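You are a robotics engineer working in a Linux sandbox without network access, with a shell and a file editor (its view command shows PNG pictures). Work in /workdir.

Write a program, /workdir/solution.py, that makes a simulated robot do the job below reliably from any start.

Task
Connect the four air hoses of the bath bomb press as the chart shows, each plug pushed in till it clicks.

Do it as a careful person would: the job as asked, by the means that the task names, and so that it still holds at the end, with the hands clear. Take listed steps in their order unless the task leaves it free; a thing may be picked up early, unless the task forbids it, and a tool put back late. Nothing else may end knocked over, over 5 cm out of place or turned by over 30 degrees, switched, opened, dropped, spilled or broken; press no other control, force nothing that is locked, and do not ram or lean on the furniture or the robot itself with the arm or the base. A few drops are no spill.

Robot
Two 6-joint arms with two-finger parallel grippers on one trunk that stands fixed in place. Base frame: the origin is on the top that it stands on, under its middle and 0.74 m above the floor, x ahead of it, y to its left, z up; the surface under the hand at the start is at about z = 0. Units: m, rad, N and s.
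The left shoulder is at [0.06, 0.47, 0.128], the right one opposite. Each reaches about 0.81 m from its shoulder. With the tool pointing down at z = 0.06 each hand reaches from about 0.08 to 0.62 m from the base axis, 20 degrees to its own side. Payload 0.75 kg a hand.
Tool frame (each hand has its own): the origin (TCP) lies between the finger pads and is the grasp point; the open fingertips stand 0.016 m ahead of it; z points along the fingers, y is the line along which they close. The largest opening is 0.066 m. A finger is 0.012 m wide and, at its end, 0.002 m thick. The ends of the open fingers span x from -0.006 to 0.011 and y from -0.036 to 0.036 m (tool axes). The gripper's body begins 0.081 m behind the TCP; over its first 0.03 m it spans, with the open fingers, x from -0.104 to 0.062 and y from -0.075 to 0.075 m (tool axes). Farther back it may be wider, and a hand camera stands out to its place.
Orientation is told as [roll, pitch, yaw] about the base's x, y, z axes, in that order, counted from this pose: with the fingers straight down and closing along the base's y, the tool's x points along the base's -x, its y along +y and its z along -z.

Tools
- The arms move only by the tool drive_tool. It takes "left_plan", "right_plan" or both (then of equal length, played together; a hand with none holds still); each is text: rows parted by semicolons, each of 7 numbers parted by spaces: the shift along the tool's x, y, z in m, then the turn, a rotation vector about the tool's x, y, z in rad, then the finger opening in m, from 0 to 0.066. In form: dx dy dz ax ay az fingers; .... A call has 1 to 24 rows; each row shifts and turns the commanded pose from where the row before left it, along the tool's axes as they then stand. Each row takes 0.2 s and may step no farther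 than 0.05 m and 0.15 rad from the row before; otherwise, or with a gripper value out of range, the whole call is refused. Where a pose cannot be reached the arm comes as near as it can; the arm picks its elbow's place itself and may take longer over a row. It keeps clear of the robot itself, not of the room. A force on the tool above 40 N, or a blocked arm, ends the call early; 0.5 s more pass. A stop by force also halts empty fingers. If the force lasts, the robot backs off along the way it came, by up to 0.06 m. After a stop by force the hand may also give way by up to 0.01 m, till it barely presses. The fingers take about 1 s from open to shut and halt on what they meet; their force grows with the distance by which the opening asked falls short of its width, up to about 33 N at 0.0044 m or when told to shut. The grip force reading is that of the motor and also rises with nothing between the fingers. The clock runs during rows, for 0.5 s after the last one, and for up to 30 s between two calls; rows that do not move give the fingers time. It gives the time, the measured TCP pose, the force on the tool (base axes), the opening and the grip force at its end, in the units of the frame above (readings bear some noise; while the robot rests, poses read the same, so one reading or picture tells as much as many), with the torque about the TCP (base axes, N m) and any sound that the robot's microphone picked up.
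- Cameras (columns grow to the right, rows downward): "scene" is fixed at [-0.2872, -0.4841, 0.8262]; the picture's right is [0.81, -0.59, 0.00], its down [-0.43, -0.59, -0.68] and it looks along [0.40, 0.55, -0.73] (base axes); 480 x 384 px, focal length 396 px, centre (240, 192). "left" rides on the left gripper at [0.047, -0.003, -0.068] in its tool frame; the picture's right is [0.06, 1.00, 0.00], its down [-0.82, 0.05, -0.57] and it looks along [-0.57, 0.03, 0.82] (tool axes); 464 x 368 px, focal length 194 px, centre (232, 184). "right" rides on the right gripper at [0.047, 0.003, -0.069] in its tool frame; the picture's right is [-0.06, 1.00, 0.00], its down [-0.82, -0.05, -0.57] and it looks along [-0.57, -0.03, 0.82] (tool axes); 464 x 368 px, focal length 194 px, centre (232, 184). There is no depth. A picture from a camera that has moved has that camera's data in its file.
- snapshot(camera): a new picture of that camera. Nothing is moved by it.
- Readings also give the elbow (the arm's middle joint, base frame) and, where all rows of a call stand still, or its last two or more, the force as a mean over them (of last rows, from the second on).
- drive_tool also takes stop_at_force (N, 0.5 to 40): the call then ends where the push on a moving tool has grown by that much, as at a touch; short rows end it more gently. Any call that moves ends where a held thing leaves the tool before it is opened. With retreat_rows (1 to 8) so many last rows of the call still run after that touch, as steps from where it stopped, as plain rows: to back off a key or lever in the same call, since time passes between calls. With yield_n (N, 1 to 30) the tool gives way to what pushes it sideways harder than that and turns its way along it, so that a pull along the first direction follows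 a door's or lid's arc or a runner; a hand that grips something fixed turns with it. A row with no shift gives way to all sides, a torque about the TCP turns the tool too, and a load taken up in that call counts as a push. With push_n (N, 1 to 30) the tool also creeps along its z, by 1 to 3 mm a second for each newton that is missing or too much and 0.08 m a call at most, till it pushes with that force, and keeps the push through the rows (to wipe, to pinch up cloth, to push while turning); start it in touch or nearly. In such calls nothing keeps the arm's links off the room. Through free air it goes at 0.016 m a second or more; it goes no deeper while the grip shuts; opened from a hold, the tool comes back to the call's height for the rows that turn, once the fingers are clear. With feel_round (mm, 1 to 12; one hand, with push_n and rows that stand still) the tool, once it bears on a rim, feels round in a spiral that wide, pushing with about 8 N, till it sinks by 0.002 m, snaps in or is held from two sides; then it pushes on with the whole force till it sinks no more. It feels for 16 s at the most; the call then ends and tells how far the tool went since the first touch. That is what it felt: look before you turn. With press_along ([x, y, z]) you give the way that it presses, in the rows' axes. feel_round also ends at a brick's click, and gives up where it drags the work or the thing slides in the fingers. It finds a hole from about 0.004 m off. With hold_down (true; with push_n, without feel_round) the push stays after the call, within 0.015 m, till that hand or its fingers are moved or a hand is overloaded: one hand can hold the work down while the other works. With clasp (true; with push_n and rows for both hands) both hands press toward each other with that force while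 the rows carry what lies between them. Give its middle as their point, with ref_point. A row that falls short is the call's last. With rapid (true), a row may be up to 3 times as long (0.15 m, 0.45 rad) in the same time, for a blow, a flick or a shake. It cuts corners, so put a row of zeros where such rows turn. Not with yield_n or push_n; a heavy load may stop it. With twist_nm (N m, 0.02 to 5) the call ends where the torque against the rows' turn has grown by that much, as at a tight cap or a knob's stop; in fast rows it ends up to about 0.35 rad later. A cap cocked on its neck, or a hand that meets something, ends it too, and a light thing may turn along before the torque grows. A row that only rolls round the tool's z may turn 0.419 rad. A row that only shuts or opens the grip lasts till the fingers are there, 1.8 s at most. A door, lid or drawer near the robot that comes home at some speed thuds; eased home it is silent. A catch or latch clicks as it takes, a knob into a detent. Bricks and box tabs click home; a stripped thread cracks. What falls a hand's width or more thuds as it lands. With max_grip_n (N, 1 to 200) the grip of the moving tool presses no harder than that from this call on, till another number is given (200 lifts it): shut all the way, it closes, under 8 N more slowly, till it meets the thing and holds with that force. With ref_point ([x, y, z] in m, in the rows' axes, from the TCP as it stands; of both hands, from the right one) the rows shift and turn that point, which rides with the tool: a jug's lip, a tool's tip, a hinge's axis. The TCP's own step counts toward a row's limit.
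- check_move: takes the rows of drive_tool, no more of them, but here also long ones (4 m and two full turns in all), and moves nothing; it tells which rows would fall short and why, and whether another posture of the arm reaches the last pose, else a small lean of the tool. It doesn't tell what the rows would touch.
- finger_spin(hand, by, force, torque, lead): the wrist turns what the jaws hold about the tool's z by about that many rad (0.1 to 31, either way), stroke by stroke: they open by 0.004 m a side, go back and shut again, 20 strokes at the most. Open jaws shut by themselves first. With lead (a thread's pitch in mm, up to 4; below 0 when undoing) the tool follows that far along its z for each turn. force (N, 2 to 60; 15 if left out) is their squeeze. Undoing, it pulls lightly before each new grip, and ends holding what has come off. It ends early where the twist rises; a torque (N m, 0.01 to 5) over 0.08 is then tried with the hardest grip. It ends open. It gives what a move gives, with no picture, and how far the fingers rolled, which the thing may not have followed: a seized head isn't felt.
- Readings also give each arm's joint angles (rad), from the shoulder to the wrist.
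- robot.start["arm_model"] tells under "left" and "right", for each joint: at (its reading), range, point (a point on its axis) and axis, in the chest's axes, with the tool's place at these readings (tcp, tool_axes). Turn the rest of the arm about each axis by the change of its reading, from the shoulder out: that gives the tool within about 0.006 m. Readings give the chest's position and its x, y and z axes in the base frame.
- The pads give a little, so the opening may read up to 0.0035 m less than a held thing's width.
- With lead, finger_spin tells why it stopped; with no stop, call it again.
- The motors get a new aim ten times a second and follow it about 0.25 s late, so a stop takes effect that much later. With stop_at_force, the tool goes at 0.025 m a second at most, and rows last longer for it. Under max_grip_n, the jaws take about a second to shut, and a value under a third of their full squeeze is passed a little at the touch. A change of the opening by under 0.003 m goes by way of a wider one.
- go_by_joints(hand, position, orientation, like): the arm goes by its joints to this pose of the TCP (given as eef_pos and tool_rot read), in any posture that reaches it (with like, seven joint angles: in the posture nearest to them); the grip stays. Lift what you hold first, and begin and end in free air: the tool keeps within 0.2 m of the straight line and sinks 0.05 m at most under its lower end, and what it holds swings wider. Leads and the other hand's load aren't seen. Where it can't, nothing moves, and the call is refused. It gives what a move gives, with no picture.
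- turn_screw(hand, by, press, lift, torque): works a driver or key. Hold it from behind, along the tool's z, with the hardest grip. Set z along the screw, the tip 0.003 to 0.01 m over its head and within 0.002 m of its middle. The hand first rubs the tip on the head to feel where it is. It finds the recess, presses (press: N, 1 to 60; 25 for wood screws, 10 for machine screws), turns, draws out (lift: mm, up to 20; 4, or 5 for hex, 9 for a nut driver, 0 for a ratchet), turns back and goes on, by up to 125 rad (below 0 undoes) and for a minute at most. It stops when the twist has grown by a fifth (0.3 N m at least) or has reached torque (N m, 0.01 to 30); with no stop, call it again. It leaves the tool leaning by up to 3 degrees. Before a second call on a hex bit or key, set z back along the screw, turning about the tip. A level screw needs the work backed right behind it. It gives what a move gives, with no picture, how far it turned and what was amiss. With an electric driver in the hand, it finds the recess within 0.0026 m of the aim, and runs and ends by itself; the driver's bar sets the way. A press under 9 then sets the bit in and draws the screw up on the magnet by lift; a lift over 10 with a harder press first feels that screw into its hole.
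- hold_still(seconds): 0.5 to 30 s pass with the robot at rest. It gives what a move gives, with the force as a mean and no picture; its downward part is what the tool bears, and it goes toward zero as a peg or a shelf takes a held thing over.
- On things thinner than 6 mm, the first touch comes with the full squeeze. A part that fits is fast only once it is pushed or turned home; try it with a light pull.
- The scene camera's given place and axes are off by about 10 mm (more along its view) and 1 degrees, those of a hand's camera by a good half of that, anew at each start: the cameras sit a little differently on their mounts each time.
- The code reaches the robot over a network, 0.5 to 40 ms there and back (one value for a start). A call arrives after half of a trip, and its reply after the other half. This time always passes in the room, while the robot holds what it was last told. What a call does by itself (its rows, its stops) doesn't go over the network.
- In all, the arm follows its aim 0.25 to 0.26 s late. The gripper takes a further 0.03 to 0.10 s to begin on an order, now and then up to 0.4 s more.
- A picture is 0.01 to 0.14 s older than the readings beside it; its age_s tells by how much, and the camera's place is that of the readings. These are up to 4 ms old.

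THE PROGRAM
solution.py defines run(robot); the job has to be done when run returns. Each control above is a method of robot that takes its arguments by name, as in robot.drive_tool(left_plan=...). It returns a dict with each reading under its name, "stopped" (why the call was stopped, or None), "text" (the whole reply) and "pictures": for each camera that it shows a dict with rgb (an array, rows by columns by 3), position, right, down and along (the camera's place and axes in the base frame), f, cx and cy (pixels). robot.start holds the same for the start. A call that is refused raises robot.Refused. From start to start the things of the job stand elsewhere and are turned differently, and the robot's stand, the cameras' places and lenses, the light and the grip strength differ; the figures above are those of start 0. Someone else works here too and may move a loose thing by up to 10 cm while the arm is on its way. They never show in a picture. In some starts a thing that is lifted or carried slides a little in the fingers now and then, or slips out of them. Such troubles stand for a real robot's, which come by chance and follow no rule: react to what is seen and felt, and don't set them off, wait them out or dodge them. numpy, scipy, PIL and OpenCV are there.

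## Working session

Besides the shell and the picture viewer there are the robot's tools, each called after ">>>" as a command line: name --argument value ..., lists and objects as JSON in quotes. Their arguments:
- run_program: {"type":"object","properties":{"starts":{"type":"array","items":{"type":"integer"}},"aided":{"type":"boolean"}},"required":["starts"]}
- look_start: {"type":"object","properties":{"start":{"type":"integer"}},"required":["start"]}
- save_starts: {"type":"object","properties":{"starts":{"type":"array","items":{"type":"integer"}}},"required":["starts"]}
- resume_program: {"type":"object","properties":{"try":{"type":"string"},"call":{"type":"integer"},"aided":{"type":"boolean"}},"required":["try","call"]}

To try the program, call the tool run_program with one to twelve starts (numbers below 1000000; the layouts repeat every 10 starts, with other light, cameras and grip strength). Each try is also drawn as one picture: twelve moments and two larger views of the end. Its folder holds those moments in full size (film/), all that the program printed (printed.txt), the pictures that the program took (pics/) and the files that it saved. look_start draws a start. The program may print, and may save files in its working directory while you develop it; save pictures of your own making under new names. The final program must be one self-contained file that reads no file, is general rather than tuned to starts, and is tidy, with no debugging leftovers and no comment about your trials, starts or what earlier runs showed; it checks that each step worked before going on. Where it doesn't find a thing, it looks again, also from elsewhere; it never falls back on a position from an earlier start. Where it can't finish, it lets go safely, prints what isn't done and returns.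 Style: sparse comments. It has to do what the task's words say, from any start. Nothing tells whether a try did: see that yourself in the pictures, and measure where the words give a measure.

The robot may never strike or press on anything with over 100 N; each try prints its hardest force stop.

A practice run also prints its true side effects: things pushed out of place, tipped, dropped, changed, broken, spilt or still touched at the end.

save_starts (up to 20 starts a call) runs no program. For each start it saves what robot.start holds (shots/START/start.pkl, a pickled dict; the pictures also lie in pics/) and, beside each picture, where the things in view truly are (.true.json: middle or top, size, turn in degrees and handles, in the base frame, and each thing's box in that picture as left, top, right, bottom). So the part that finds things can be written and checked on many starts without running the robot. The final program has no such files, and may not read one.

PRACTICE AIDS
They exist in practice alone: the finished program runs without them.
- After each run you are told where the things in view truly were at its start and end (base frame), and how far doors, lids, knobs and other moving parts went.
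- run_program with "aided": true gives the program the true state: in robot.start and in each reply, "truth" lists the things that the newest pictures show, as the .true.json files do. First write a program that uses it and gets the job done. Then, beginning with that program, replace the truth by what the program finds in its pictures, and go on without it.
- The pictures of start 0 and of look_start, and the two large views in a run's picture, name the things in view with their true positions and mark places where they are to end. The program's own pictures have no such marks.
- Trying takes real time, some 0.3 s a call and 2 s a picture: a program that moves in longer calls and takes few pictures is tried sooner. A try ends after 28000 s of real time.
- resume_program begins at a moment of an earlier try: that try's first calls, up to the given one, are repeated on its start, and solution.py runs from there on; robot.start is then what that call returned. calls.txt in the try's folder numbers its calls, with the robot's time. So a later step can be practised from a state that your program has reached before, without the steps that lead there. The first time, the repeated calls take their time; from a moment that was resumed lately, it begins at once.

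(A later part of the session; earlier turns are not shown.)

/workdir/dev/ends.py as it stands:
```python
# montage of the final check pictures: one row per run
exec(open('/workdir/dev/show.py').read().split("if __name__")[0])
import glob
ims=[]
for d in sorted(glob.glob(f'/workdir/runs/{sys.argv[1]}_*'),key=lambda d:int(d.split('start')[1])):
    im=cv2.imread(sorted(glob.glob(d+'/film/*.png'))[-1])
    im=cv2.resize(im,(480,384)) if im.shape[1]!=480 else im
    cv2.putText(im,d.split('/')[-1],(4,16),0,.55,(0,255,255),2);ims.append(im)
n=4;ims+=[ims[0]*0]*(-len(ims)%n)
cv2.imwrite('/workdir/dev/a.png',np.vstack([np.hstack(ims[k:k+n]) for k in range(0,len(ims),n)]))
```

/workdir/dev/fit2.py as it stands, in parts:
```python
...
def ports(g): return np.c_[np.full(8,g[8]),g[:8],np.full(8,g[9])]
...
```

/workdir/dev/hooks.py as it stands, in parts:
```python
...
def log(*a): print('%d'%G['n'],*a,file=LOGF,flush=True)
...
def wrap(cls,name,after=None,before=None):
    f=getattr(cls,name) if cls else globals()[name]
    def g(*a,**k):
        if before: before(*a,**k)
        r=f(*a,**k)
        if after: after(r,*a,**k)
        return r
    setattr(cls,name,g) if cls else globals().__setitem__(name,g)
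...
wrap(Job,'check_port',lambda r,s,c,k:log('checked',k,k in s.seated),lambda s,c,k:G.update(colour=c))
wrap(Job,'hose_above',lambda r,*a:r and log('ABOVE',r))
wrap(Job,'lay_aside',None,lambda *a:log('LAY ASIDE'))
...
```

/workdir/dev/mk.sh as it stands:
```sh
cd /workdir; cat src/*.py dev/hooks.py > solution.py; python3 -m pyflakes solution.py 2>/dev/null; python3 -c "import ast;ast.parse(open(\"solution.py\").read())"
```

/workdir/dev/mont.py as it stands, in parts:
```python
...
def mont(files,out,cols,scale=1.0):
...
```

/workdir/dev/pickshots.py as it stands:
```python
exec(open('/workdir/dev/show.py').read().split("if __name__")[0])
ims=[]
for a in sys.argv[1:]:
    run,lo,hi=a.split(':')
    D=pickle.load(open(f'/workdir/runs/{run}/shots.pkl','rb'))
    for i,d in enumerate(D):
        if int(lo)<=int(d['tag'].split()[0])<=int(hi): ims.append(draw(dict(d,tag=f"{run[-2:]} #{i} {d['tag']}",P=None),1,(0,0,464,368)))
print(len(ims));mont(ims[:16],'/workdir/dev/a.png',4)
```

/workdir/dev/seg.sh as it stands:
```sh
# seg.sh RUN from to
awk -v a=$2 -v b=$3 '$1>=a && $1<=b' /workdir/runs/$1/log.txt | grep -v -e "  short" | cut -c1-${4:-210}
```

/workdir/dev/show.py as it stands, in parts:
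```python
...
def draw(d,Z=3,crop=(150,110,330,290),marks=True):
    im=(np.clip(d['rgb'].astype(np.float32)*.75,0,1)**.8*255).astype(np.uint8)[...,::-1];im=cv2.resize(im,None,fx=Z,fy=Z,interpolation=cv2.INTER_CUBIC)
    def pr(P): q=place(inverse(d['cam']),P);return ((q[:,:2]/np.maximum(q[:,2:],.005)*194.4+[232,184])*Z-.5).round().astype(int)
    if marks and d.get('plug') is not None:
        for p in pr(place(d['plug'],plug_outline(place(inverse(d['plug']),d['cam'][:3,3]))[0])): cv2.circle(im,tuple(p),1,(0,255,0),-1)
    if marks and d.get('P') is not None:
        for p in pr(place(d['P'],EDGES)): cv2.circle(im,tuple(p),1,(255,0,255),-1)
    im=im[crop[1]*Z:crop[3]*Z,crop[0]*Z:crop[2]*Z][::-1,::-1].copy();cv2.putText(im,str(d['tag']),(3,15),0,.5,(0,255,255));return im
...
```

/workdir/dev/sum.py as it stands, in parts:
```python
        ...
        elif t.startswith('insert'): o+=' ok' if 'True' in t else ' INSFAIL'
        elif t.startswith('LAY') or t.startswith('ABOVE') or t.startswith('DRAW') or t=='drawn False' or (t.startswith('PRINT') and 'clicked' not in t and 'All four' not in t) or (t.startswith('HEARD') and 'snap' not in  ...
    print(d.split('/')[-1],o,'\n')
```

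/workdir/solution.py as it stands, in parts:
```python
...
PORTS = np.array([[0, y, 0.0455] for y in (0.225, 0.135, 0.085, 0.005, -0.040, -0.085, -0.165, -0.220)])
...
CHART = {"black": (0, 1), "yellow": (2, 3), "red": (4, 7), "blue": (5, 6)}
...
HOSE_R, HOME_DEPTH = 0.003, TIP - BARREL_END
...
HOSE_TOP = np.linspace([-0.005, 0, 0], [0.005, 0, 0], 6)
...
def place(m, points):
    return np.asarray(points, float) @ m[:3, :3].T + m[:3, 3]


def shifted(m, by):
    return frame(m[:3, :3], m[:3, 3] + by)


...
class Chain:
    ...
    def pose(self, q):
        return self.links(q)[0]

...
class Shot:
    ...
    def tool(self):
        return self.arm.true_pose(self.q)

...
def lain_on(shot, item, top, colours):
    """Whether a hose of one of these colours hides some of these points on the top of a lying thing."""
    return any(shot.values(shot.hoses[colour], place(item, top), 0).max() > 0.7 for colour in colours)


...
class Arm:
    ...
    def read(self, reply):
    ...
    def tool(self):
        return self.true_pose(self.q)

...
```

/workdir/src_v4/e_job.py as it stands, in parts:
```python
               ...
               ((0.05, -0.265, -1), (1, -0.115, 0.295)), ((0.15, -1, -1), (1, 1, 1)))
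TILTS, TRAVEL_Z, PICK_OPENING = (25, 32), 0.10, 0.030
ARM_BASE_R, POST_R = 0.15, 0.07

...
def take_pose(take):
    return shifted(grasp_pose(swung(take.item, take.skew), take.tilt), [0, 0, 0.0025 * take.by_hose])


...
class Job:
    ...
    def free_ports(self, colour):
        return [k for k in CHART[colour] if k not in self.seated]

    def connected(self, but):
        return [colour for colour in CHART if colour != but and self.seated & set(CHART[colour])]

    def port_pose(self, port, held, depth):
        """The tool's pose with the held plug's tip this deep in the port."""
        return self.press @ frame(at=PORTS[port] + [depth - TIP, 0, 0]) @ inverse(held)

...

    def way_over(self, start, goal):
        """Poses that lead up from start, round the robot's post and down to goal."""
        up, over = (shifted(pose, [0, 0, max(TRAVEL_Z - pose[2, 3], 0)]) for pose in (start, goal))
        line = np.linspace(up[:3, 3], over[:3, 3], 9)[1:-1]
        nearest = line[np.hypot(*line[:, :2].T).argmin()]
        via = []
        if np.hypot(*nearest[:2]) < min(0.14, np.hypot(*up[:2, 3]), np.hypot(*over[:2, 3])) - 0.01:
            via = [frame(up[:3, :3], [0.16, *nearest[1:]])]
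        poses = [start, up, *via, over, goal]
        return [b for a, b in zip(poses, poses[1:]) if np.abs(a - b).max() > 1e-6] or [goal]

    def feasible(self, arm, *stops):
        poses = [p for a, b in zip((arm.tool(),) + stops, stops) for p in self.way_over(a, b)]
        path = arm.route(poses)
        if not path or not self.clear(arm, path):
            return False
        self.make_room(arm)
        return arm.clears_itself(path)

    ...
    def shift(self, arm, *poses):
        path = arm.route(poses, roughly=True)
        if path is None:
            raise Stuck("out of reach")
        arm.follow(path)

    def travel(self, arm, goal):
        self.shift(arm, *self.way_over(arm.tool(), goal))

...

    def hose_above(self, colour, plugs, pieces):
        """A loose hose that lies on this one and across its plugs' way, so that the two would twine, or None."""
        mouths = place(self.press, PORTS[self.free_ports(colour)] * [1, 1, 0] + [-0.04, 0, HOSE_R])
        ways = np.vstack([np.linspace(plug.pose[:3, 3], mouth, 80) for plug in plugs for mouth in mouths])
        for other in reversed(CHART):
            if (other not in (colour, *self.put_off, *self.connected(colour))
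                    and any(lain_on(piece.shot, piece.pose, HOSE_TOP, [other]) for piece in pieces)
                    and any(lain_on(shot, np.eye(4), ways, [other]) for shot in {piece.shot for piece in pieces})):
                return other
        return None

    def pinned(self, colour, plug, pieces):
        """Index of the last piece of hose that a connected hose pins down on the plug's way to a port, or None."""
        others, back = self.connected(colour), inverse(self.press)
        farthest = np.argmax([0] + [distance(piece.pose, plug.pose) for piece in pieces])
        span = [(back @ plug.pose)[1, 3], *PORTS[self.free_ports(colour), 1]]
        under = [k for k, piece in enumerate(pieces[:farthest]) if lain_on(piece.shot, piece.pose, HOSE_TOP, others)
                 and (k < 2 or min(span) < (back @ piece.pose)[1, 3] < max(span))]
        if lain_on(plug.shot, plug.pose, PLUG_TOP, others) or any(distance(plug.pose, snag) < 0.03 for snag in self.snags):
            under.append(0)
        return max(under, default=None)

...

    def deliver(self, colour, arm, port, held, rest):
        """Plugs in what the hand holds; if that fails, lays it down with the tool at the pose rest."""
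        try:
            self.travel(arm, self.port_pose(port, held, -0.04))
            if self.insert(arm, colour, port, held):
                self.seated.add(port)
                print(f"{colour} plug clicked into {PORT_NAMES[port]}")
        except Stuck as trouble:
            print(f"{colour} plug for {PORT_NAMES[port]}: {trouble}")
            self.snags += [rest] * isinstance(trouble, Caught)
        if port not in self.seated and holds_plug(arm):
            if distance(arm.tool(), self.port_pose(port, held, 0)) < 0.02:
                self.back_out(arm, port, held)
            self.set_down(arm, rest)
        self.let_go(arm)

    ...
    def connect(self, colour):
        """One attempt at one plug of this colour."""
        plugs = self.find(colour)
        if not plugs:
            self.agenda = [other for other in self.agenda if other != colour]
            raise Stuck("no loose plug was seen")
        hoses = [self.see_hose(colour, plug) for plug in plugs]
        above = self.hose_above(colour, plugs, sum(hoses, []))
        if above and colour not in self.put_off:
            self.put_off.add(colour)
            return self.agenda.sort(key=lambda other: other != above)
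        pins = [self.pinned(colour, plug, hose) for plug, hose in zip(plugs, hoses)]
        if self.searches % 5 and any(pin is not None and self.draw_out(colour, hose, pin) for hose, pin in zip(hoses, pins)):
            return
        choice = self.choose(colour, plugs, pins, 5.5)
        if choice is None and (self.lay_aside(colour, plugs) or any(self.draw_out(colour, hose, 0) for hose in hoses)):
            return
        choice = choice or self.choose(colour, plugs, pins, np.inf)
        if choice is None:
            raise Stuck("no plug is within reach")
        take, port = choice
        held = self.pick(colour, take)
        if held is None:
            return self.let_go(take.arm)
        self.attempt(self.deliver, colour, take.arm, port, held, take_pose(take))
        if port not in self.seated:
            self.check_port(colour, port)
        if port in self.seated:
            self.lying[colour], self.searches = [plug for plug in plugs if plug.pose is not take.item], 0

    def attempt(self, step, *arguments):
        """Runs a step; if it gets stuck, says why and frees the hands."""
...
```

```bash
cd /workdir; python3 - <<'E'
p='src/e_job.py'; s=open(p).read()
def rep(a,b,n=1):
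    global s
    assert s.count(a)==n,(a,s.count(a)); s=s.replace(a,b)
rep("TILTS, TRAVEL_Z, PICK_OPENING = (25, 32), 0.10, 0.030\n","TILTS, PICK_OPENING = (25, 32), 0.030\nTRAVEL_Z, PEEL_ZS = 0.10, (0.21, 0.18)\n")
rep("def way_over(self, start, goal):","def way_over(self, start, goal, height):")
rep("shifted(pose, [0, 0, max(TRAVEL_Z - pose[2, 3], 0)]) for pose in (start, goal))","shifted(pose, [0, 0, max(height - pose[2, 3], 0)]) for pose in (start, goal))")
rep("def feasible(self, arm, *stops):","def feasible(self, arm, *stops, height=TRAVEL_Z):")
rep("for p in self.way_over(a, b)]","for p in self.way_over(a, b, height)]")
rep("""    def travel(self, arm, goal):
        self.shift(arm, *self.way_over(arm.tool(), goal))""","""    def travel(self, arm, goal, height=TRAVEL_Z):
        self.shift(arm, *self.way_over(arm.tool(), goal, height))""")
a=s.index("    def hose_above(");b=s.index("    def pinned(")
s=s[:a]+'''    def hoses_across(self, colour, plugs, pieces):
        """The loose hoses that lie across these plugs' way to their ports."""
        mouths = place(self.press, PORTS[self.free_ports(colour)] * [1, 1, 0] + [-0.04, 0, HOSE_R])
        ways = np.vstack([np.linspace(plug.pose[:3, 3], mouth, 80) for plug in plugs for mouth in mouths])
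        shots = {sighting.shot for sighting in plugs + pieces}
        return [other for other in CHART if other not in (colour, *self.connected(colour))
                and any(lain_on(shot, np.eye(4), ways, [other]) for shot in shots)]

    def wait_for(self, colour, pieces, others):
        """Puts a hose off, once, till one of the others that lies on it is done; else the two would twine."""
        for other in reversed(others):
            if not {colour, other} & self.put_off and any(lain_on(p.shot, p.pose, HOSE_TOP, [other]) for p in pieces):
                self.put_off.add(colour)
                self.agenda.sort(key=lambda task: task != other)
                return True
        return False

'''+s[b:]
rep("""        above = self.hose_above(colour, plugs, sum(hoses, []))
        if above and colour not in self.put_off:
            self.put_off.add(colour)
            return self.agenda.sort(key=lambda other: other != above)
""","""        across = self.hoses_across(colour, plugs, sum(hoses, []))
        if self.wait_for(colour, sum(hoses, []), across):
            return
""")
rep("""    def deliver(self, colour, arm, port, held, rest):
        \"\"\"Plugs in what the hand holds; if that fails, lays it down with the tool at the pose rest.\"\"\"
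        try:
            self.travel(arm, self.port_pose(port, held, -0.04))
""","""    def deliver(self, colour, arm, port, held, rest, heights=()):
        \"\"\"Plugs in what the hand holds; if that fails, lays it down with the tool at the pose rest.\"\"\"
        try:
            front = self.port_pose(port, held, -0.04)
            self.travel(arm, front, next((z for z in heights if self.feasible(arm, front, height=z)), TRAVEL_Z))
""")
rep("""        self.attempt(self.deliver, colour, take.arm, port, held, take_pose(take))
""","""        # Lifted high, a loose hose comes off its neighbours instead of sliding under them.
        heights = PEEL_ZS if across and len(plugs) == 2 else ()
        self.attempt(self.deliver, colour, take.arm, port, held, take_pose(take), heights)
""")
open(p,'w').write(s)
p='dev/hooks.py'; s=open(p).read()
rep("wrap(Job,'hose_above',lambda r,*a:r and log('ABOVE',r))","wrap(Job,'wait_for',lambda r,s,*a:r and log('ABOVE',s.agenda[0]))\nwrap(Job,'travel',None,lambda s,a,g,h=.1:h>.1 and log('ABOVE high',h))")
open(p,'w').write(s)
E
sed -i "s/t.replace('stopped in ','')/t.replace('ABOVE high','up').replace('stopped in ','')/" dev/sum.py; bash dev/mk.sh; python3 -c "import ast;ast.parse(open('solution.py').read())"
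cat > dev/story.py <<'E'
# story.py RUN... : the look-down picture of each search
exec(open('/workdir/dev/show.py').read().split("if __name__")[0])
ims=[]
for run in sys.argv[1:]:
    D=pickle.load(open(f'/workdir/runs/{run}/shots.pkl','rb'))
    L=[l.split() for l in open(f'/workdir/runs/{run}/log.txt') if ' find #' in l]
    idx=[int(l[2][1:]) for l in L if l[3]!='blue'][1:8]+[len(D)-6]
    ims+=[draw(dict(D[i],tag=f"{run[-3:]} #{i} {D[i]['tag']}",P=None),1,(0,0,464,368)) for i in idx]
mont(ims[:16],'/workdir/dev/a.png',4)
E
```

```text
(no output)
```

>>> run_program --starts '[90,100,110,66,63,68]' --aided false

```text
start 90: the program ran to its end; ended at 844 s after 714 calls; force stops 0; side effects: none; picture: runs/026_start90/film.png
truly, at the start (base frame, m): black air hose middle [0.102, -0.077, 0.005]; black hose plug middle [0.119, 0.042, 0.007], turned 0.0 degrees; yellow air hose middle [0.154, -0.113, 0.004]; yellow hose plug middle [0.157, 0.005, 0.007], turned -8.0 degrees; yellow hose plug middle [0.196, -0.002, 0.007], turned -8.0 degrees; red air hose middle [0.119, -0.015, 0.004]; red hose plug middle [0.15, 0.132, 0.007], turned -2.0 degrees; blue air hose middle [0.155, -0.278, 0.003]; blue hose plug middle [0.055, -0.313, 0.008], turned 102.0 degrees; blue hose plug middle [0.049, -0.272, 0.007], turned 98.0 degrees; bath bomb press middle [0.355, 0.014, 0.144], turned -89.0 degrees; kitchen roll middle [0.384, 0.44, 0.115], turned 110.0 degrees
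truly, at the end (base frame, m): black air hose middle [0.193, 0.149, 0.016]; black hose plug middle [0.25, 0.237, 0.045], turned -89.0 degrees; black hose plug middle [0.252, 0.147, 0.045], turned -89.0 degrees; yellow air hose middle [0.156, 0.021, 0.019]; yellow hose plug middle [0.254, 0.097, 0.045], turned -87.0 degrees; yellow hose plug middle [0.256, 0.017, 0.045], turned -86.0 degrees; red air hose middle [0.193, -0.185, 0.029]; red hose plug middle [0.257, -0.028, 0.045], turned 92.0 degrees; red hose plug middle [0.26, -0.208, 0.045], turned 91.0 degrees; blue air hose middle [0.224, -0.157, 0.022]; blue hose plug middle [0.257, -0.073, 0.045], turned -89.0 degrees; blue hose plug middle [0.259, -0.152, 0.045], turned -91.0 degrees; kitchen roll middle [0.384, 0.44, 0.115], turned 110.0 degrees; box lid middle [0.394, 0.59, 0.057], turned -95.0 degrees; gift box middle [0.394, 0.59, 0.029], turned -95.0 degrees; box lid middle [0.284, 0.72, 0.057], turned -86.0 degrees
seated 8 cpu 48

start 100: the program ran to its end; ended at 752 s after 536 calls; force stops 0; side effects: none; picture: runs/026_start100/film.png
truly, at the start (base frame, m): black air hose middle [0.102, -0.077, 0.005]; black hose plug middle [0.078, 0.042, 0.007], turned 1.0 degrees; black hose plug middle [0.119, 0.042, 0.007], turned 0.0 degrees; yellow air hose middle [0.154, -0.113, 0.004]; yellow hose plug middle [0.157, 0.005, 0.007], turned -8.0 degrees; yellow hose plug middle [0.196, -0.002, 0.007], turned -8.0 degrees; red air hose middle [0.119, -0.015, 0.004]; red hose plug middle [0.11, 0.134, 0.007], turned -2.0 degrees; red hose plug middle [0.15, 0.132, 0.007], turned -2.0 degrees; blue air hose middle [0.155, -0.278, 0.003]; blue hose plug middle [0.055,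 -0.313, 0.008], turned 102.0 degrees; blue hose plug middle [0.049, -0.272, 0.007], turned 98.0 degrees; bath bomb press middle [0.355, 0.013, 0.144], turned -89.0 degrees; kitchen roll middle [0.384, 0.44, 0.115], turned 110.0 degrees
truly, at the end (base frame, m): black air hose middle [0.221, 0.191, 0.018]; black hose plug middle [0.248, 0.236, 0.045], turned -89.0 degrees; black hose plug middle [0.252, 0.146, 0.045], turned -88.0 degrees; yellow air hose middle [0.163, 0.083, 0.023]; yellow hose plug middle [0.253, 0.096, 0.045], turned 90.0 degrees; yellow hose plug middle [0.255, 0.017, 0.045], turned -93.0 degrees; red air hose middle [0.205, -0.162, 0.017]; red hose plug middle [0.256, -0.029, 0.045], turned -86.0 degrees; red hose plug middle [0.259, -0.208, 0.045], turned 92.0 degrees; blue air hose middle [0.158, -0.121, 0.023]; blue hose plug middle [0.257, -0.073, 0.046], turned -90.0 degrees; blue hose plug middle [0.258, -0.153, 0.045], turned -89.0 degrees; kitchen roll middle [0.384, 0.44, 0.115], turned 110.0 degrees; box lid middle [0.394, 0.59, 0.057], turned -95.0 degrees; gift box middle [0.394, 0.59, 0.029], turned -95.0 degrees; box lid middle [0.284, 0.72, 0.057], turned -86.0 degrees
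seated 8 cpu 40

start 110: the program ran to its end; ended at 789 s after 583 calls; force stops 0; side effects: none; picture: runs/026_start110/film.png
truly, at the start (base frame, m): black air hose middle [0.102, -0.077, 0.005]; black hose plug middle [0.078, 0.042, 0.007], turned 1.0 degrees; black hose plug middle [0.119, 0.042, 0.007], turned 0.0 degrees; yellow air hose middle [0.154, -0.113, 0.004]; yellow hose plug middle [0.157, 0.005, 0.007], turned -8.0 degrees; yellow hose plug middle [0.196, -0.002, 0.007], turned -8.0 degrees; red air hose middle [0.119, -0.015, 0.004]; red hose plug middle [0.11, 0.134, 0.007], turned -2.0 degrees; red hose plug middle [0.15, 0.132, 0.007], turned -2.0 degrees; blue air hose middle [0.155, -0.278, 0.003]; blue hose plug middle [0.055, -0.313, 0.008], turned 102.0 degrees; blue hose plug middle [0.049, -0.272, 0.007], turned 98.0 degrees; bath bomb press middle [0.355, 0.013, 0.144], turned -89.0 degrees; kitchen roll middle [0.384, 0.44, 0.115], turned 110.0 degrees
truly, at the end (base frame, m): black air hose middle [0.218, 0.216, 0.017]; black hose plug middle [0.25, 0.236, 0.045], turned 93.0 degrees; black hose plug middle [0.252, 0.146, 0.045], turned -89.0 degrees; yellow air hose middle [0.168, 0.071, 0.02]; yellow hose plug middle [0.253, 0.096, 0.045], turned -87.0 degrees; yellow hose plug middle [0.255, 0.017, 0.045], turned -88.0 degrees; red air hose middle [0.223, -0.174, 0.017]; red hose plug middle [0.256, -0.029, 0.045], turned -87.0 degrees; red hose plug middle [0.259, -0.209, 0.045], turned 92.0 degrees; blue air hose middle [0.159, -0.118, 0.021]; blue hose plug middle [0.256, -0.073, 0.045], turned -89.0 degrees; blue hose plug middle [0.257, -0.153, 0.045], turned -89.0 degrees; kitchen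 roll middle [0.384, 0.44, 0.115], turned 110.0 degrees; box lid middle [0.394, 0.59, 0.057], turned -95.0 degrees; gift box middle [0.394, 0.59, 0.029], turned -95.0 degrees; bath bomb press middle [0.355, 0.013, 0.144], turned -89.0 degrees
seated 8 cpu 42

start 66: the program ran to its end; ended at 1614 s after 1575 calls; force stops 36, the hardest at 55 N; side effects: none; picture: runs/026_start66/film.png
truly, at the start (base frame, m): black air hose middle [0.139, 0.051, 0.005]; black hose plug middle [0.155, 0.169, 0.007], turned -15.0 degrees; black hose plug middle [0.193, 0.159, 0.007], turned -15.0 degrees; yellow air hose middle [0.175, -0.038, 0.006]; yellow hose plug middle [0.204, 0.076, 0.007], turned -22.0 degrees; yellow hose plug middle [0.241, 0.061, 0.007], turned -22.0 degrees; red air hose middle [0.134, 0.01, 0.004]; red hose plug middle [0.063, 0.142, 0.007], turned 22.0 degrees; red hose plug middle [0.101, 0.156, 0.007], turned 21.0 degrees; blue air hose middle [0.197, -0.298, 0.003]; blue hose plug middle [0.091, -0.296, 0.007], turned 80.0 degrees; blue hose plug middle [0.1, -0.254, 0.007], turned 78.0 degrees; kitchen roll middle [0.434, 0.49, 0.115], turned 110.0 degrees; bath bomb press middle [0.411, 0.084, 0.144], turned -93.0 degrees; box lid middle [0.444, 0.64, 0.057], turned -95.0 degrees; gift box middle [0.444, 0.64, 0.029], turned -95.0 degrees
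truly, at the end (base frame, m): black air hose middle [0.244, 0.208, 0.021]; black hose plug middle [0.323, 0.314, 0.045], turned -92.0 degrees; black hose plug middle [0.319, 0.225, 0.045], turned -93.0 degrees; yellow air hose middle [0.228, 0.091, 0.02]; yellow hose plug middle [0.316, 0.175, 0.045], turned -94.0 degrees; yellow hose plug middle [0.311, 0.095, 0.045], turned -92.0 degrees; red air hose middle [0.219, -0.132, 0.005]; red hose plug middle [0.219, 0.043, 0.008], turned -23.0 degrees; red hose plug middle [0.199, -0.043, 0.008], turned -163.0 degrees; blue air hose middle [0.197, -0.298, 0.003]; blue hose plug middle [0.091, -0.296, 0.007], turned 80.0 degrees; blue hose plug middle [0.1, -0.253, 0.007], turned 77.0 degrees; kitchen roll middle [0.434, 0.49, 0.115], turned 110.0 degrees; bath bomb press middle [0.411, 0.084, 0.144], turned -93.0 degrees; box lid middle [0.444, 0.64, 0.057], turned -95.0 degrees; gift box middle [0.444, 0.64, 0.029], turned -95.0 degrees
seated 4 cpu 145

start 63: the program ran to its end; ended at 581 s after 420 calls; force stops 0; side effects: none; picture: runs/026_start63/film.png
truly, at the start (base frame, m): black air hose middle [0.207, 0.107, 0.003]; black hose plug middle [0.162, 0.221, 0.007], turned 11.0 degrees; black hose plug middle [0.202, 0.226, 0.007], turned 12.0 degrees; yellow air hose middle [0.222, -0.08, 0.007]; yellow hose plug middle [0.177, 0.033, 0.008], turned 20.0 degrees; yellow hose plug middle [0.219, 0.034, 0.009], turned 1.0 degrees; red air hose middle [0.159, 0.028, 0.003]; red hose plug middle [0.072, 0.148, 0.007], turned 32.0 degrees; red hose plug middle [0.106, 0.169, 0.007], turned 32.0 degrees; blue air hose middle [0.183, -0.297, 0.003]; blue hose plug middle [0.082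, -0.266, 0.007], turned 64.0 degrees; blue hose plug middle [0.102, -0.228, 0.007], turned 63.0 degrees; kitchen roll middle [0.434, 0.49, 0.115], turned 110.0 degrees; bath bomb press middle [0.379, 0.07, 0.144], turned -86.0 degrees; box lid middle [0.444, 0.64, 0.057], turned -95.0 degrees; gift box middle [0.444, 0.64, 0.029], turned -95.0 degrees
truly, at the end (base frame, m): black air hose middle [0.185, 0.18, 0.021]; black hose plug middle [0.27, 0.197, 0.045], turned -85.0 degrees; yellow air hose middle [0.188, 0.056, 0.021]; yellow hose plug middle [0.272, 0.147, 0.045], turned -85.0 degrees; yellow hose plug middle [0.279, 0.067, 0.045], turned -85.0 degrees; red air hose middle [0.151, -0.082, 0.018]; red hose plug middle [0.283, 0.022, 0.045], turned 95.0 degrees; red hose plug middle [0.296, -0.157, 0.045], turned 87.0 degrees; blue air hose middle [0.191, -0.081, 0.023]; blue hose plug middle [0.284, -0.023, 0.046], turned -87.0 degrees; blue hose plug middle [0.292, -0.102, 0.045], turned -86.0 degrees; kitchen roll middle [0.434, 0.49, 0.115], turned 110.0 degrees; bath bomb press middle [0.379, 0.07, 0.144], turned -86.0 degrees; box lid middle [0.444, 0.64, 0.057], turned -95.0 degrees; gift box middle [0.444, 0.64, 0.029], turned -95.0 degrees
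seated 8 cpu 30

start 68: the program ran to its end; ended at 560 s after 529 calls; force stops 0; side effects: none; picture: runs/026_start68/film.png
truly, at the start (base frame, m): black air hose middle [0.132, 0.041, 0.003]; black hose plug middle [0.105, 0.158, 0.007], turned 5.0 degrees; black hose plug middle [0.144, 0.161, 0.007], turned 5.0 degrees; yellow air hose middle [0.168, 0.09, 0.007]; yellow hose plug middle [0.197, 0.205, 0.007], turned -26.0 degrees; yellow hose plug middle [0.233, 0.188, 0.007], turned -26.0 degrees; red air hose middle [0.082, -0.092, 0.003]; red hose plug middle [0.059, 0.056, 0.007], turned 1.0 degrees; red hose plug middle [0.099, 0.057, 0.007], turned 1.0 degrees; blue air hose middle [0.156, -0.276, 0.003]; blue hose plug middle [0.055, -0.257, 0.007], turned 73.0 degrees; blue hose plug middle [0.057, -0.241, 0.007], turned 78.0 degrees; bath bomb press middle [0.38, 0.045, 0.144], turned -92.0 degrees; kitchen roll middle [0.434, 0.49, 0.115], turned 110.0 degrees
truly, at the end (base frame, m): black air hose middle [0.175, 0.211, 0.02]; black hose plug middle [0.287, 0.273, 0.045], turned -92.0 degrees; black hose plug middle [0.283, 0.183, 0.045], turned -92.0 degrees; yellow air hose middle [0.176, 0.067, 0.018]; yellow hose plug middle [0.282, 0.133, 0.045], turned -88.0 degrees; yellow hose plug middle [0.279, 0.054, 0.045], turned -92.0 degrees; red air hose middle [0.156, -0.084, 0.014]; red hose plug middle [0.273, -0.171, 0.045], turned 87.0 degrees; red hose plug middle [0.279, 0.009, 0.045], turned 87.0 degrees; blue air hose middle [0.181, -0.091, 0.021]; blue hose plug middle [0.278, -0.036, 0.045], turned -92.0 degrees; blue hose plug middle [0.275, -0.116, 0.045], turned -92.0 degrees; kitchen roll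 middle [0.434, 0.49, 0.115], turned 110.0 degrees; box lid middle [0.444, 0.64, 0.057], turned -95.0 degrees; bath bomb press middle [0.38, 0.045, 0.144], turned -92.0 degrees; gift box middle [0.444, 0.64, 0.029], turned -95.0 degrees
seated 8 cpu 35
```

```bash
cd /workdir; python3 dev/sum.py 026; python3 dev/ends.py 026
```

```text
026_start63  | 35 bla L(201,225,98)s-10>1 ok | 68 bla L(158,219,82)s0>0 ok | 102 yel L(159,128,112)s-30>3 [up 0.21] ok | 143 yel L(160,38,98)s-20>2 ok | 180 red [DRAW OUT] HOSEr | 209 red [DRAW OUT] HOSEr | 245 red R(192,-48,120)s0>4 ok | 286 red R(231,-80,120)s-30>7 ok | 322 blu R(104,-226,150)s0>6 ok | 361 blu R(72,-268,-165)s-10>5 ok 

026_start66  | 35 bla L(195,156,75)s0>1 ok | 69 bla L(153,174,60)s0>0 ok | 103 yel L(246,58,45)s-10>3 ok | 141 yel L(243,112,38)s0>2 ok | 173 red [DRAW OUT] HOSEr PICKFAIL(0.0066) [red stuck: the arm fell short] | 203 red [DRAW OUT] HOSEr | 240 red [DRAW OUT] HOSEr PICKFAIL(0.0299) | 249 red [DRAW OUT] HOSEr [red stuck: row 2 (right hand): the force on the tool passed its limit at 47 N (the readings are from] | 279 red L(226,60,112)s20>4 PICKFAIL(0.0323) | 310 red [DRAW OUT] HOSEr | 334 red [DRAW OUT] HOSEr [red stuck: row 1 (right hand): the force on the tool passed its limit at 53 N (the readings are from] | 354 red [DRAW OUT] HOSEr [red stuck: row 1 (right hand): the force on the tool passed its limit at 51 N (the readings are from] | 378 blu R(98,-258,165)s0>6 PICKFAIL(0.0308) | 400 blu R(98,-258,165)s-10>6 [blue stuck: row 4 (right hand): the force on the tool passed its limit at 42 N (the readings are fro] | 422 blu R(88,-297,165)s20>5 [blue stuck: row 3 (right hand): the force on the tool passed its limit at 45 N (the readings are fro] | 446 blu R(96,-258,165)s10>6 PICKFAIL(0.0304) | 468 blu R(88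,-298,165)s20>5 [blue stuck: row 3 (right hand): the force on the tool passed its limit at 47 N (the readings are fro] | 500 blu R(88,-297,165)s30>5 PICKFAIL(0.0376) | 528 blu none [LAY ASIDE] HOSEr [blue stuck: row 3 (right hand): the force on the tool passed its limit at 46 N (the readings are fro] | 555 blu none [LAY ASIDE] HOSEr [blue stuck: row 3 (right hand): the force on the tool passed its limit at 49 N (the readings are fro] EMPTY4 EMPTY5 EMPTY6 EMPTY7 | 617 red [DRAW OUT] HOSEr [red stuck: row 1 (right hand): the force on the tool passed its limit at 46 N (the readings are from] | 641 red [DRAW OUT] HOSEr [red stuck: row 1 (right hand): the force on the tool passed its limit at 44 N (the readings are from] | 661 red [DRAW OUT] HOSEr [red stuck: row 1 (right hand): the force on the tool passed its limit at 44 N (the readings are from] | 689 red R(220,-51,60)s-10>7 PICKFAIL(0.0297) | 711 red [DRAW OUT] HOSEr [red stuck: row 1 (right hand): the force on the tool passed its limit at 40 N (the readings are from] | 731 red [DRAW OUT] HOSEr [red stuck: row 2 (right hand): the force on the tool passed its limit at 42 N (the readings are from] | 751 red [DRAW OUT] HOSEr PICKFAIL(0.0147) | 777 red [DRAW OUT] HOSEr [red stuck: row 1 (right hand): the force on the tool passed its limit at 40 N (the readings are from] | 796 blu none [LAY ASIDE] HOSEr [blue stuck: row 3 (right hand): the force on the tool passed its limit at 47 N (the readings are fro] | 839 blu none [LAY ASIDE] HOSEr [blue stuck: row 2 (right hand): the force on the tool passed its limit at 42 N (the readings are fro] | 883 blu none [LAY ASIDE] HOSEr [blue stuck: row 2 (right hand): the force on the tool passed its limit at 55 N (the readings are fro] | 917 blu none [LAY ASIDE] HOSEr [blue stuck: row 3 (right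 hand): the force on the tool passed its limit at 44 N (the readings are fro] | 952 blu none [LAY ASIDE] HOSEr [blue stuck: row 3 (right hand): the force on the tool passed its limit at 46 N (the readings are fro] | 989 blu none [LAY ASIDE] HOSEr [blue stuck: row 4 (right hand): the force on the tool passed its limit at 44 N (the readings are fro] | 1024 blu none [LAY ASIDE] HOSEr [blue stuck: row 3 (right hand): the force on the tool passed its limit at 46 N (the readings are fro] | 1059 blu none [LAY ASIDE] HOSEr [blue stuck: row 4 (right hand): the force on the tool passed its limit at 44 N (the readings are fro] EMPTY4 EMPTY5 EMPTY6 EMPTY7 | 1119 red [DRAW OUT] HOSEr [red stuck: row 1 (right hand): the force on the tool passed its limit at 40 N (the readings are from] | 1138 red [DRAW OUT] HOSEr [red stuck: row 2 (right hand): the force on the tool passed its limit at 42 N (the readings are from] | 1158 red R(219,-52,68)s-30>7 PICKFAIL(0.0378) | 1177 red [DRAW OUT] HOSEr [red stuck: row 1 (right hand): the force on the tool passed its limit at 43 N (the readings are from] | 1197 red [DRAW OUT] HOSEr [red stuck: row 2 (right hand): the force on the tool passed its limit at 46 N (the readings are from] | 1215 red [DRAW OUT] HOSEr [red stuck: row 4 (right hand): the force on the tool passed its limit at 42 N (the readings are from] | 1237 red [DRAW OUT] HOSEr [red stuck: row 2 (right hand): the force on the tool passed its limit at 43 N (the readings are from] | 1253 red R(200,-48,105)s10>4 PICKFAIL(0.031) | 1267 blu none [LAY ASIDE] HOSEr [blue stuck: row 4 (right hand): the force on the tool passed its limit at 40 N (the readings are fro] | 1302 blu none [LAY ASIDE] HOSEr [blue stuck: row 3 (right hand): the force on the tool passed its limit at 45 N (the readings are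 fro] | 1337 blu none [LAY ASIDE] HOSEr [blue stuck: row 2 (right hand): the force on the tool passed its limit at 45 N (the readings are fro] | 1371 blu none [LAY ASIDE] HOSEr [blue stuck: row 4 (right hand): the force on the tool passed its limit at 47 N (the readings are fro] | 1404 blu none [LAY ASIDE] HOSEr [blue stuck: row 3 (right hand): the force on the tool passed its limit at 48 N (the readings are fro] | 1438 blu none [LAY ASIDE] HOSEr [blue stuck: row 3 (right hand): the force on the tool passed its limit at 53 N (the readings are fro] | 1473 blu none [LAY ASIDE] HOSEr [blue stuck: row 3 (right hand): the force on the tool passed its limit at 46 N (the readings are fro] | 1512 blu none [LAY ASIDE] HOSEr [blue stuck: row 3 (right hand): the force on the tool passed its limit at 47 N (the readings are fro] EMPTY4 EMPTY5 EMPTY6 EMPTY7 [Not done: red plug in valve A, red plug in ram DOWN, blue plug in valve B, blue plug in ram UP] 

026_start68  | 35 bla [ABOVE yellow] | 44 yel L(236,188,60)s-10>3 ok | 79 yel L(200,202,68)s0>2 ok | 111 bla L(148,159,90)s-10>1 ok | 147 bla L(106,158,90)s-20>0 ok | 182 red none [LAY ASIDE] | 313 red R(148,52,82)s-10>7 ok | 352 red R(96,56,90)s30>4 ok | 400 blu none [LAY ASIDE] HOSEr | 431 blu R(105,-188,150)s20>6 ok | 472 blu R(52,-262,-165)s0>5 ok 

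026_start90  | 35 bla L(118,42,90)s-30>1 [up 0.21] ok | 108 bla none [LAY ASIDE] [DRAW OUT] [drawn False] none [black stuck: no plug is within reach] | 149 bla none [LAY ASIDE] [DRAW OUT] [drawn False] none [black stuck: no plug is within reach] | 193 bla none [LAY ASIDE] [DRAW OUT] [drawn False] none [black stuck: no plug is within reach] | 235 bla none [LAY ASIDE] [DRAW OUT] [drawn False] none [black stuck: no plug is within reach] | 276 bla none [LAY ASIDE] [DRAW OUT] [drawn False] none [black stuck: no plug is within reach] | 320 bla none [LAY ASIDE] HOSEl | 347 bla L(117,196,-150)s0>0 ok | 385 yel L(195,-3,82)s0>3 ok | 419 yel L(153,3,75)s-20>2 ok | 453 red [DRAW OUT] HOSEr | 478 red [DRAW OUT] HOSEr | 511 red [DRAW OUT] HOSEr | 533 red R(134,-129,112)s-20>4 ok | 573 red R(174,-158,23)s10>7 ok | 610 blu [DRAW OUT] [drawn False] R(44,-309,-165)s10>5 ok | 653 blu R(42,-246,-128)s-10>6 ok 

026_start100  | 35 bla L(117,40,90)s20>1 [up 0.18] ok | 82 bla none [LAY ASIDE] | 132 bla L(104,212,-158)s0>0 ok | 168 yel [ABOVE red] | 179 red R(168,128,75)s-10>7 [up 0.21] ok | 221 red R(105,120,90)s0>4 ok | 256 yel [DRAW OUT] HOSEr | 282 yel [DRAW OUT] HOSEr | 316 yel [DRAW OUT] HOSEr | 339 yel R(254,-304,82)s-30>3 ok | 381 yel [DRAW OUT] HOSEl | 406 yel L(144,-54,-67)s0>2 ok | 438 blu R(45,-274,-173)s-10>6 ok | 476 blu R(48,-318,-158)s10>5 ok 

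026_start110  | 34 bla L(117,40,90)s20>1 [up 0.18] ok | 94 bla none [LAY ASIDE] | 142 bla L(108,254,-158)s0>0 ok | 182 yel [ABOVE red] | 193 red R(170,128,82)s-10>7 [up 0.21] ok | 235 red R(105,126,90)s0>4 ok | 281 yel [DRAW OUT] HOSEr | 301 yel [DRAW OUT] HOSEr | 358 yel [DRAW OUT] HOSEr | 386 yel R(312,-376,98)s0>3 ok | 430 yel [DRAW OUT] HOSEl | 454 yel L(170,-60,-67)s10>2 ok | 484 blu R(45,-274,-173)s10>6 ok | 522 blu R(50,-315,-165)s10>5 ok 
```

View /workdir/dev/a.png

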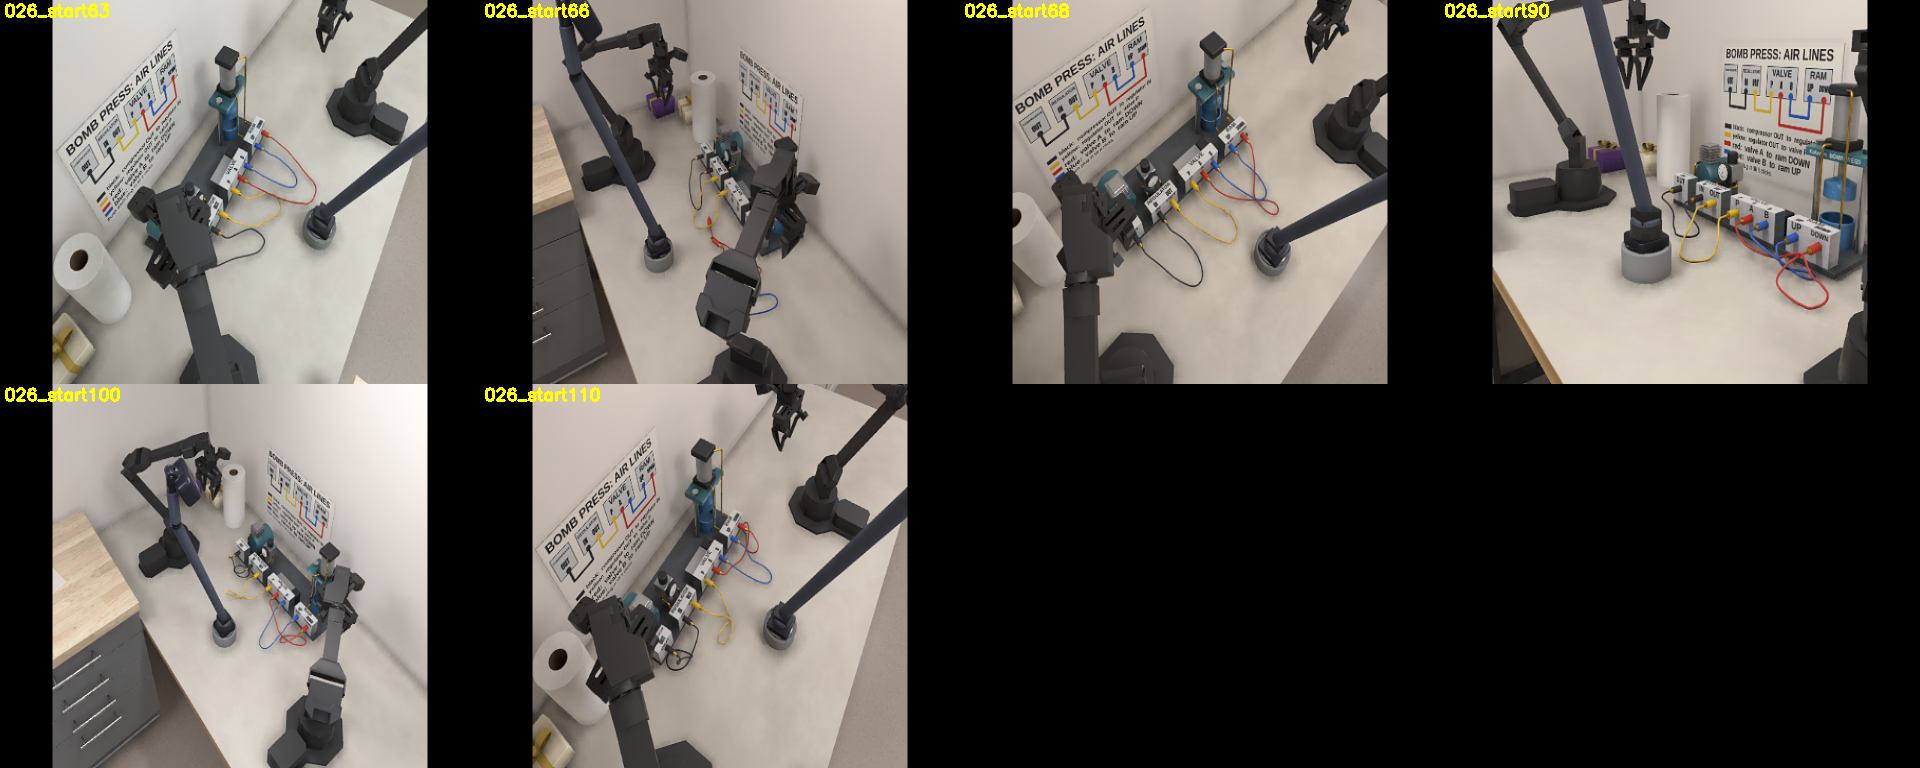

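```bash
cd /workdir; grep -h " press " runs/026_start66/log.txt runs/023_start56/log.txt runs/023_start46/log.txt runs/022_start36/log.txt | cut -c1-230; bash dev/seg.sh 026_start66 173 204 150; bash dev/seg.sh 026_start66 378 402 150; python3 dev/pickshots.py 026_start66:0:33
```

```text
31 press (322.9 84.0 0.0 y-5 p0.0) [array([ 0.3, -0.3,  0.1,  2.4, -1.6,  0.9]), array([-0.1, -0.6,  0.7, -0.9,  1.1,  1.9])] [array([-0.3,  1. , -0.7]), array([ 3.5,  0.4, -5.8])] {'black': ['0.97(156.0 168.0 7.4 y75 p0.0)', '0.9
31 press (325.3 85.0 0.0 y-4 p0.0) [array([-0. , -0.3,  0.1,  2.4, -1.7,  0.8]), array([-0.3,  0.1,  0.2, -1.1,  1.5, -0.3])] [array([-0.7,  0.7, -0.4]), array([-0.4, -0.3, -0.5])] {'black': ['0.97(156.0 166.5 7.4 y75 p0.0)', '0.9
31 press (325.0 84.4 0.0 y-4 p0.0) [array([-0. , -0.2, -0.1,  2.4, -1.6,  0.8]), array([-0.3,  0. ,  0.3, -1. ,  1.5, -0.3])] [array([-0.5,  0.7, -1.1]), array([-0.4, -0.2, -1.1])] {'black': ['0.98(157.5 168.0 7.4 y75 p0.0)', '0.9
31 press (325.8 84.6 0.0 y-4 p0.0) [array([-0. , -0.3, -0. ,  2.3, -1.6,  0.8]), array([-0.4,  0.1,  0.1, -1. ,  1.6, -0.5])] [array([-0.4,  0.8, -0.9]), array([-0.2, -0.5, -1.4])] {'black': ['0.97(157.5 165.0 7.4 y75 p0.0)', '0.9
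173 find #38 red ['1.00(97.5 175.5 7.4 y-158 p0.0)', '0.91(112.5 204.0 7.4 y120 p0.0)'] []
179   pinned None 4 (97.5 175.5 7.4 y-158 p0.0)
179   pinned 7 17 (112.5 204.0 7.4 y120 p0.0)
179 DRAW OUT
182 take right (221.4 57.0 3.0 y108 p-0.0) 0 0 hose 0.1
184   hose #41 0.95 (215.0 54.9 3.0 y88 p-0.0)
186     creep [ -0.   -1.8 -11.   -1.2  -0.    0.3] [ 3.6  9.9 -2.1]
187   hose #42 0.92 (221.0 54.7 3.0 y92 p-0.0)
189     creep [ 0.4 -1.5 -0.6 -0.5 -0.  -0.1] [ 0.5  1.2 -3. ]
189   room 0.49 [-6.  -1.3] 17.5
192     creep [ 0.2 -0.9 -0.9 -0.2 -0.1  0. ] [ 0.7 -1.5 -3.6]
194     creep [ 0.4  1.7 12.   0.6 -0.2  0.1] [ -5.3 -15.3  19.3]
195     bear [ -78.5 -116.9  -29.5  -19.4   20.3   95. ] [ -6.  -15.9  24.6]
196 pick None 0.0066 [-0.4 -3.2 24.1]
198 PRINT red stuck: the arm fell short
203 find #43 red ['1.00(97.5 174.0 7.4 y-165 p0.0)', '0.96(114.0 201.0 7.4 y128 p0.0)'] []
378 find #77 blue ['1.00(88.5 -298.5 7.4 y165 p0.0)', '1.00(97.5 -258.0 7.4 y165 p0.0)'] []
384   pinned None 17 (88.5 -298.5 7.4 y165 p0.0)
384   pinned None 16 (97.5 -258.0 7.4 y165 p0.0)
386 choose ('right', '(97.5 -258.0 7.4 y165 p0.0)', 0, 6)
386 take right (97.5 -258.0 7.4 y165 p0.0) 0 32 plug 5.1
389   fit #80 (95.2 -252.7 3.8 y168 p0.7) 0.91 []
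389   room 0.00 [0. 0.] 29.6
390     creep [ 0.2 -0.  -0.6 -0.1 -0.4 -0. ] [ 1.3 -0.3  3.5]
391   fit #81 (94.9 -252.6 3.7 y168 p0.1) 0.89 []
392     creep [-0.2  0.4  0.5 -0.2  0.1  0.1] [0.2 1.5 3.6]
393   fit #82 (95.2 -252.8 4.3 y168 p-0.6) 0.92 []
395     creep [ 0.   1.   4.6  0.3  0.5 -0.5] [ 5.5 -7.3 36.7]
395 pick None 0.0308 [ 5.5 -7.3 36.7]
400 find #83 blue ['1.00(88.5 -298.5 7.4 y165 p0.0)', '1.00(97.5 -258.0 7.4 y165 p0.0)'] []
14
```

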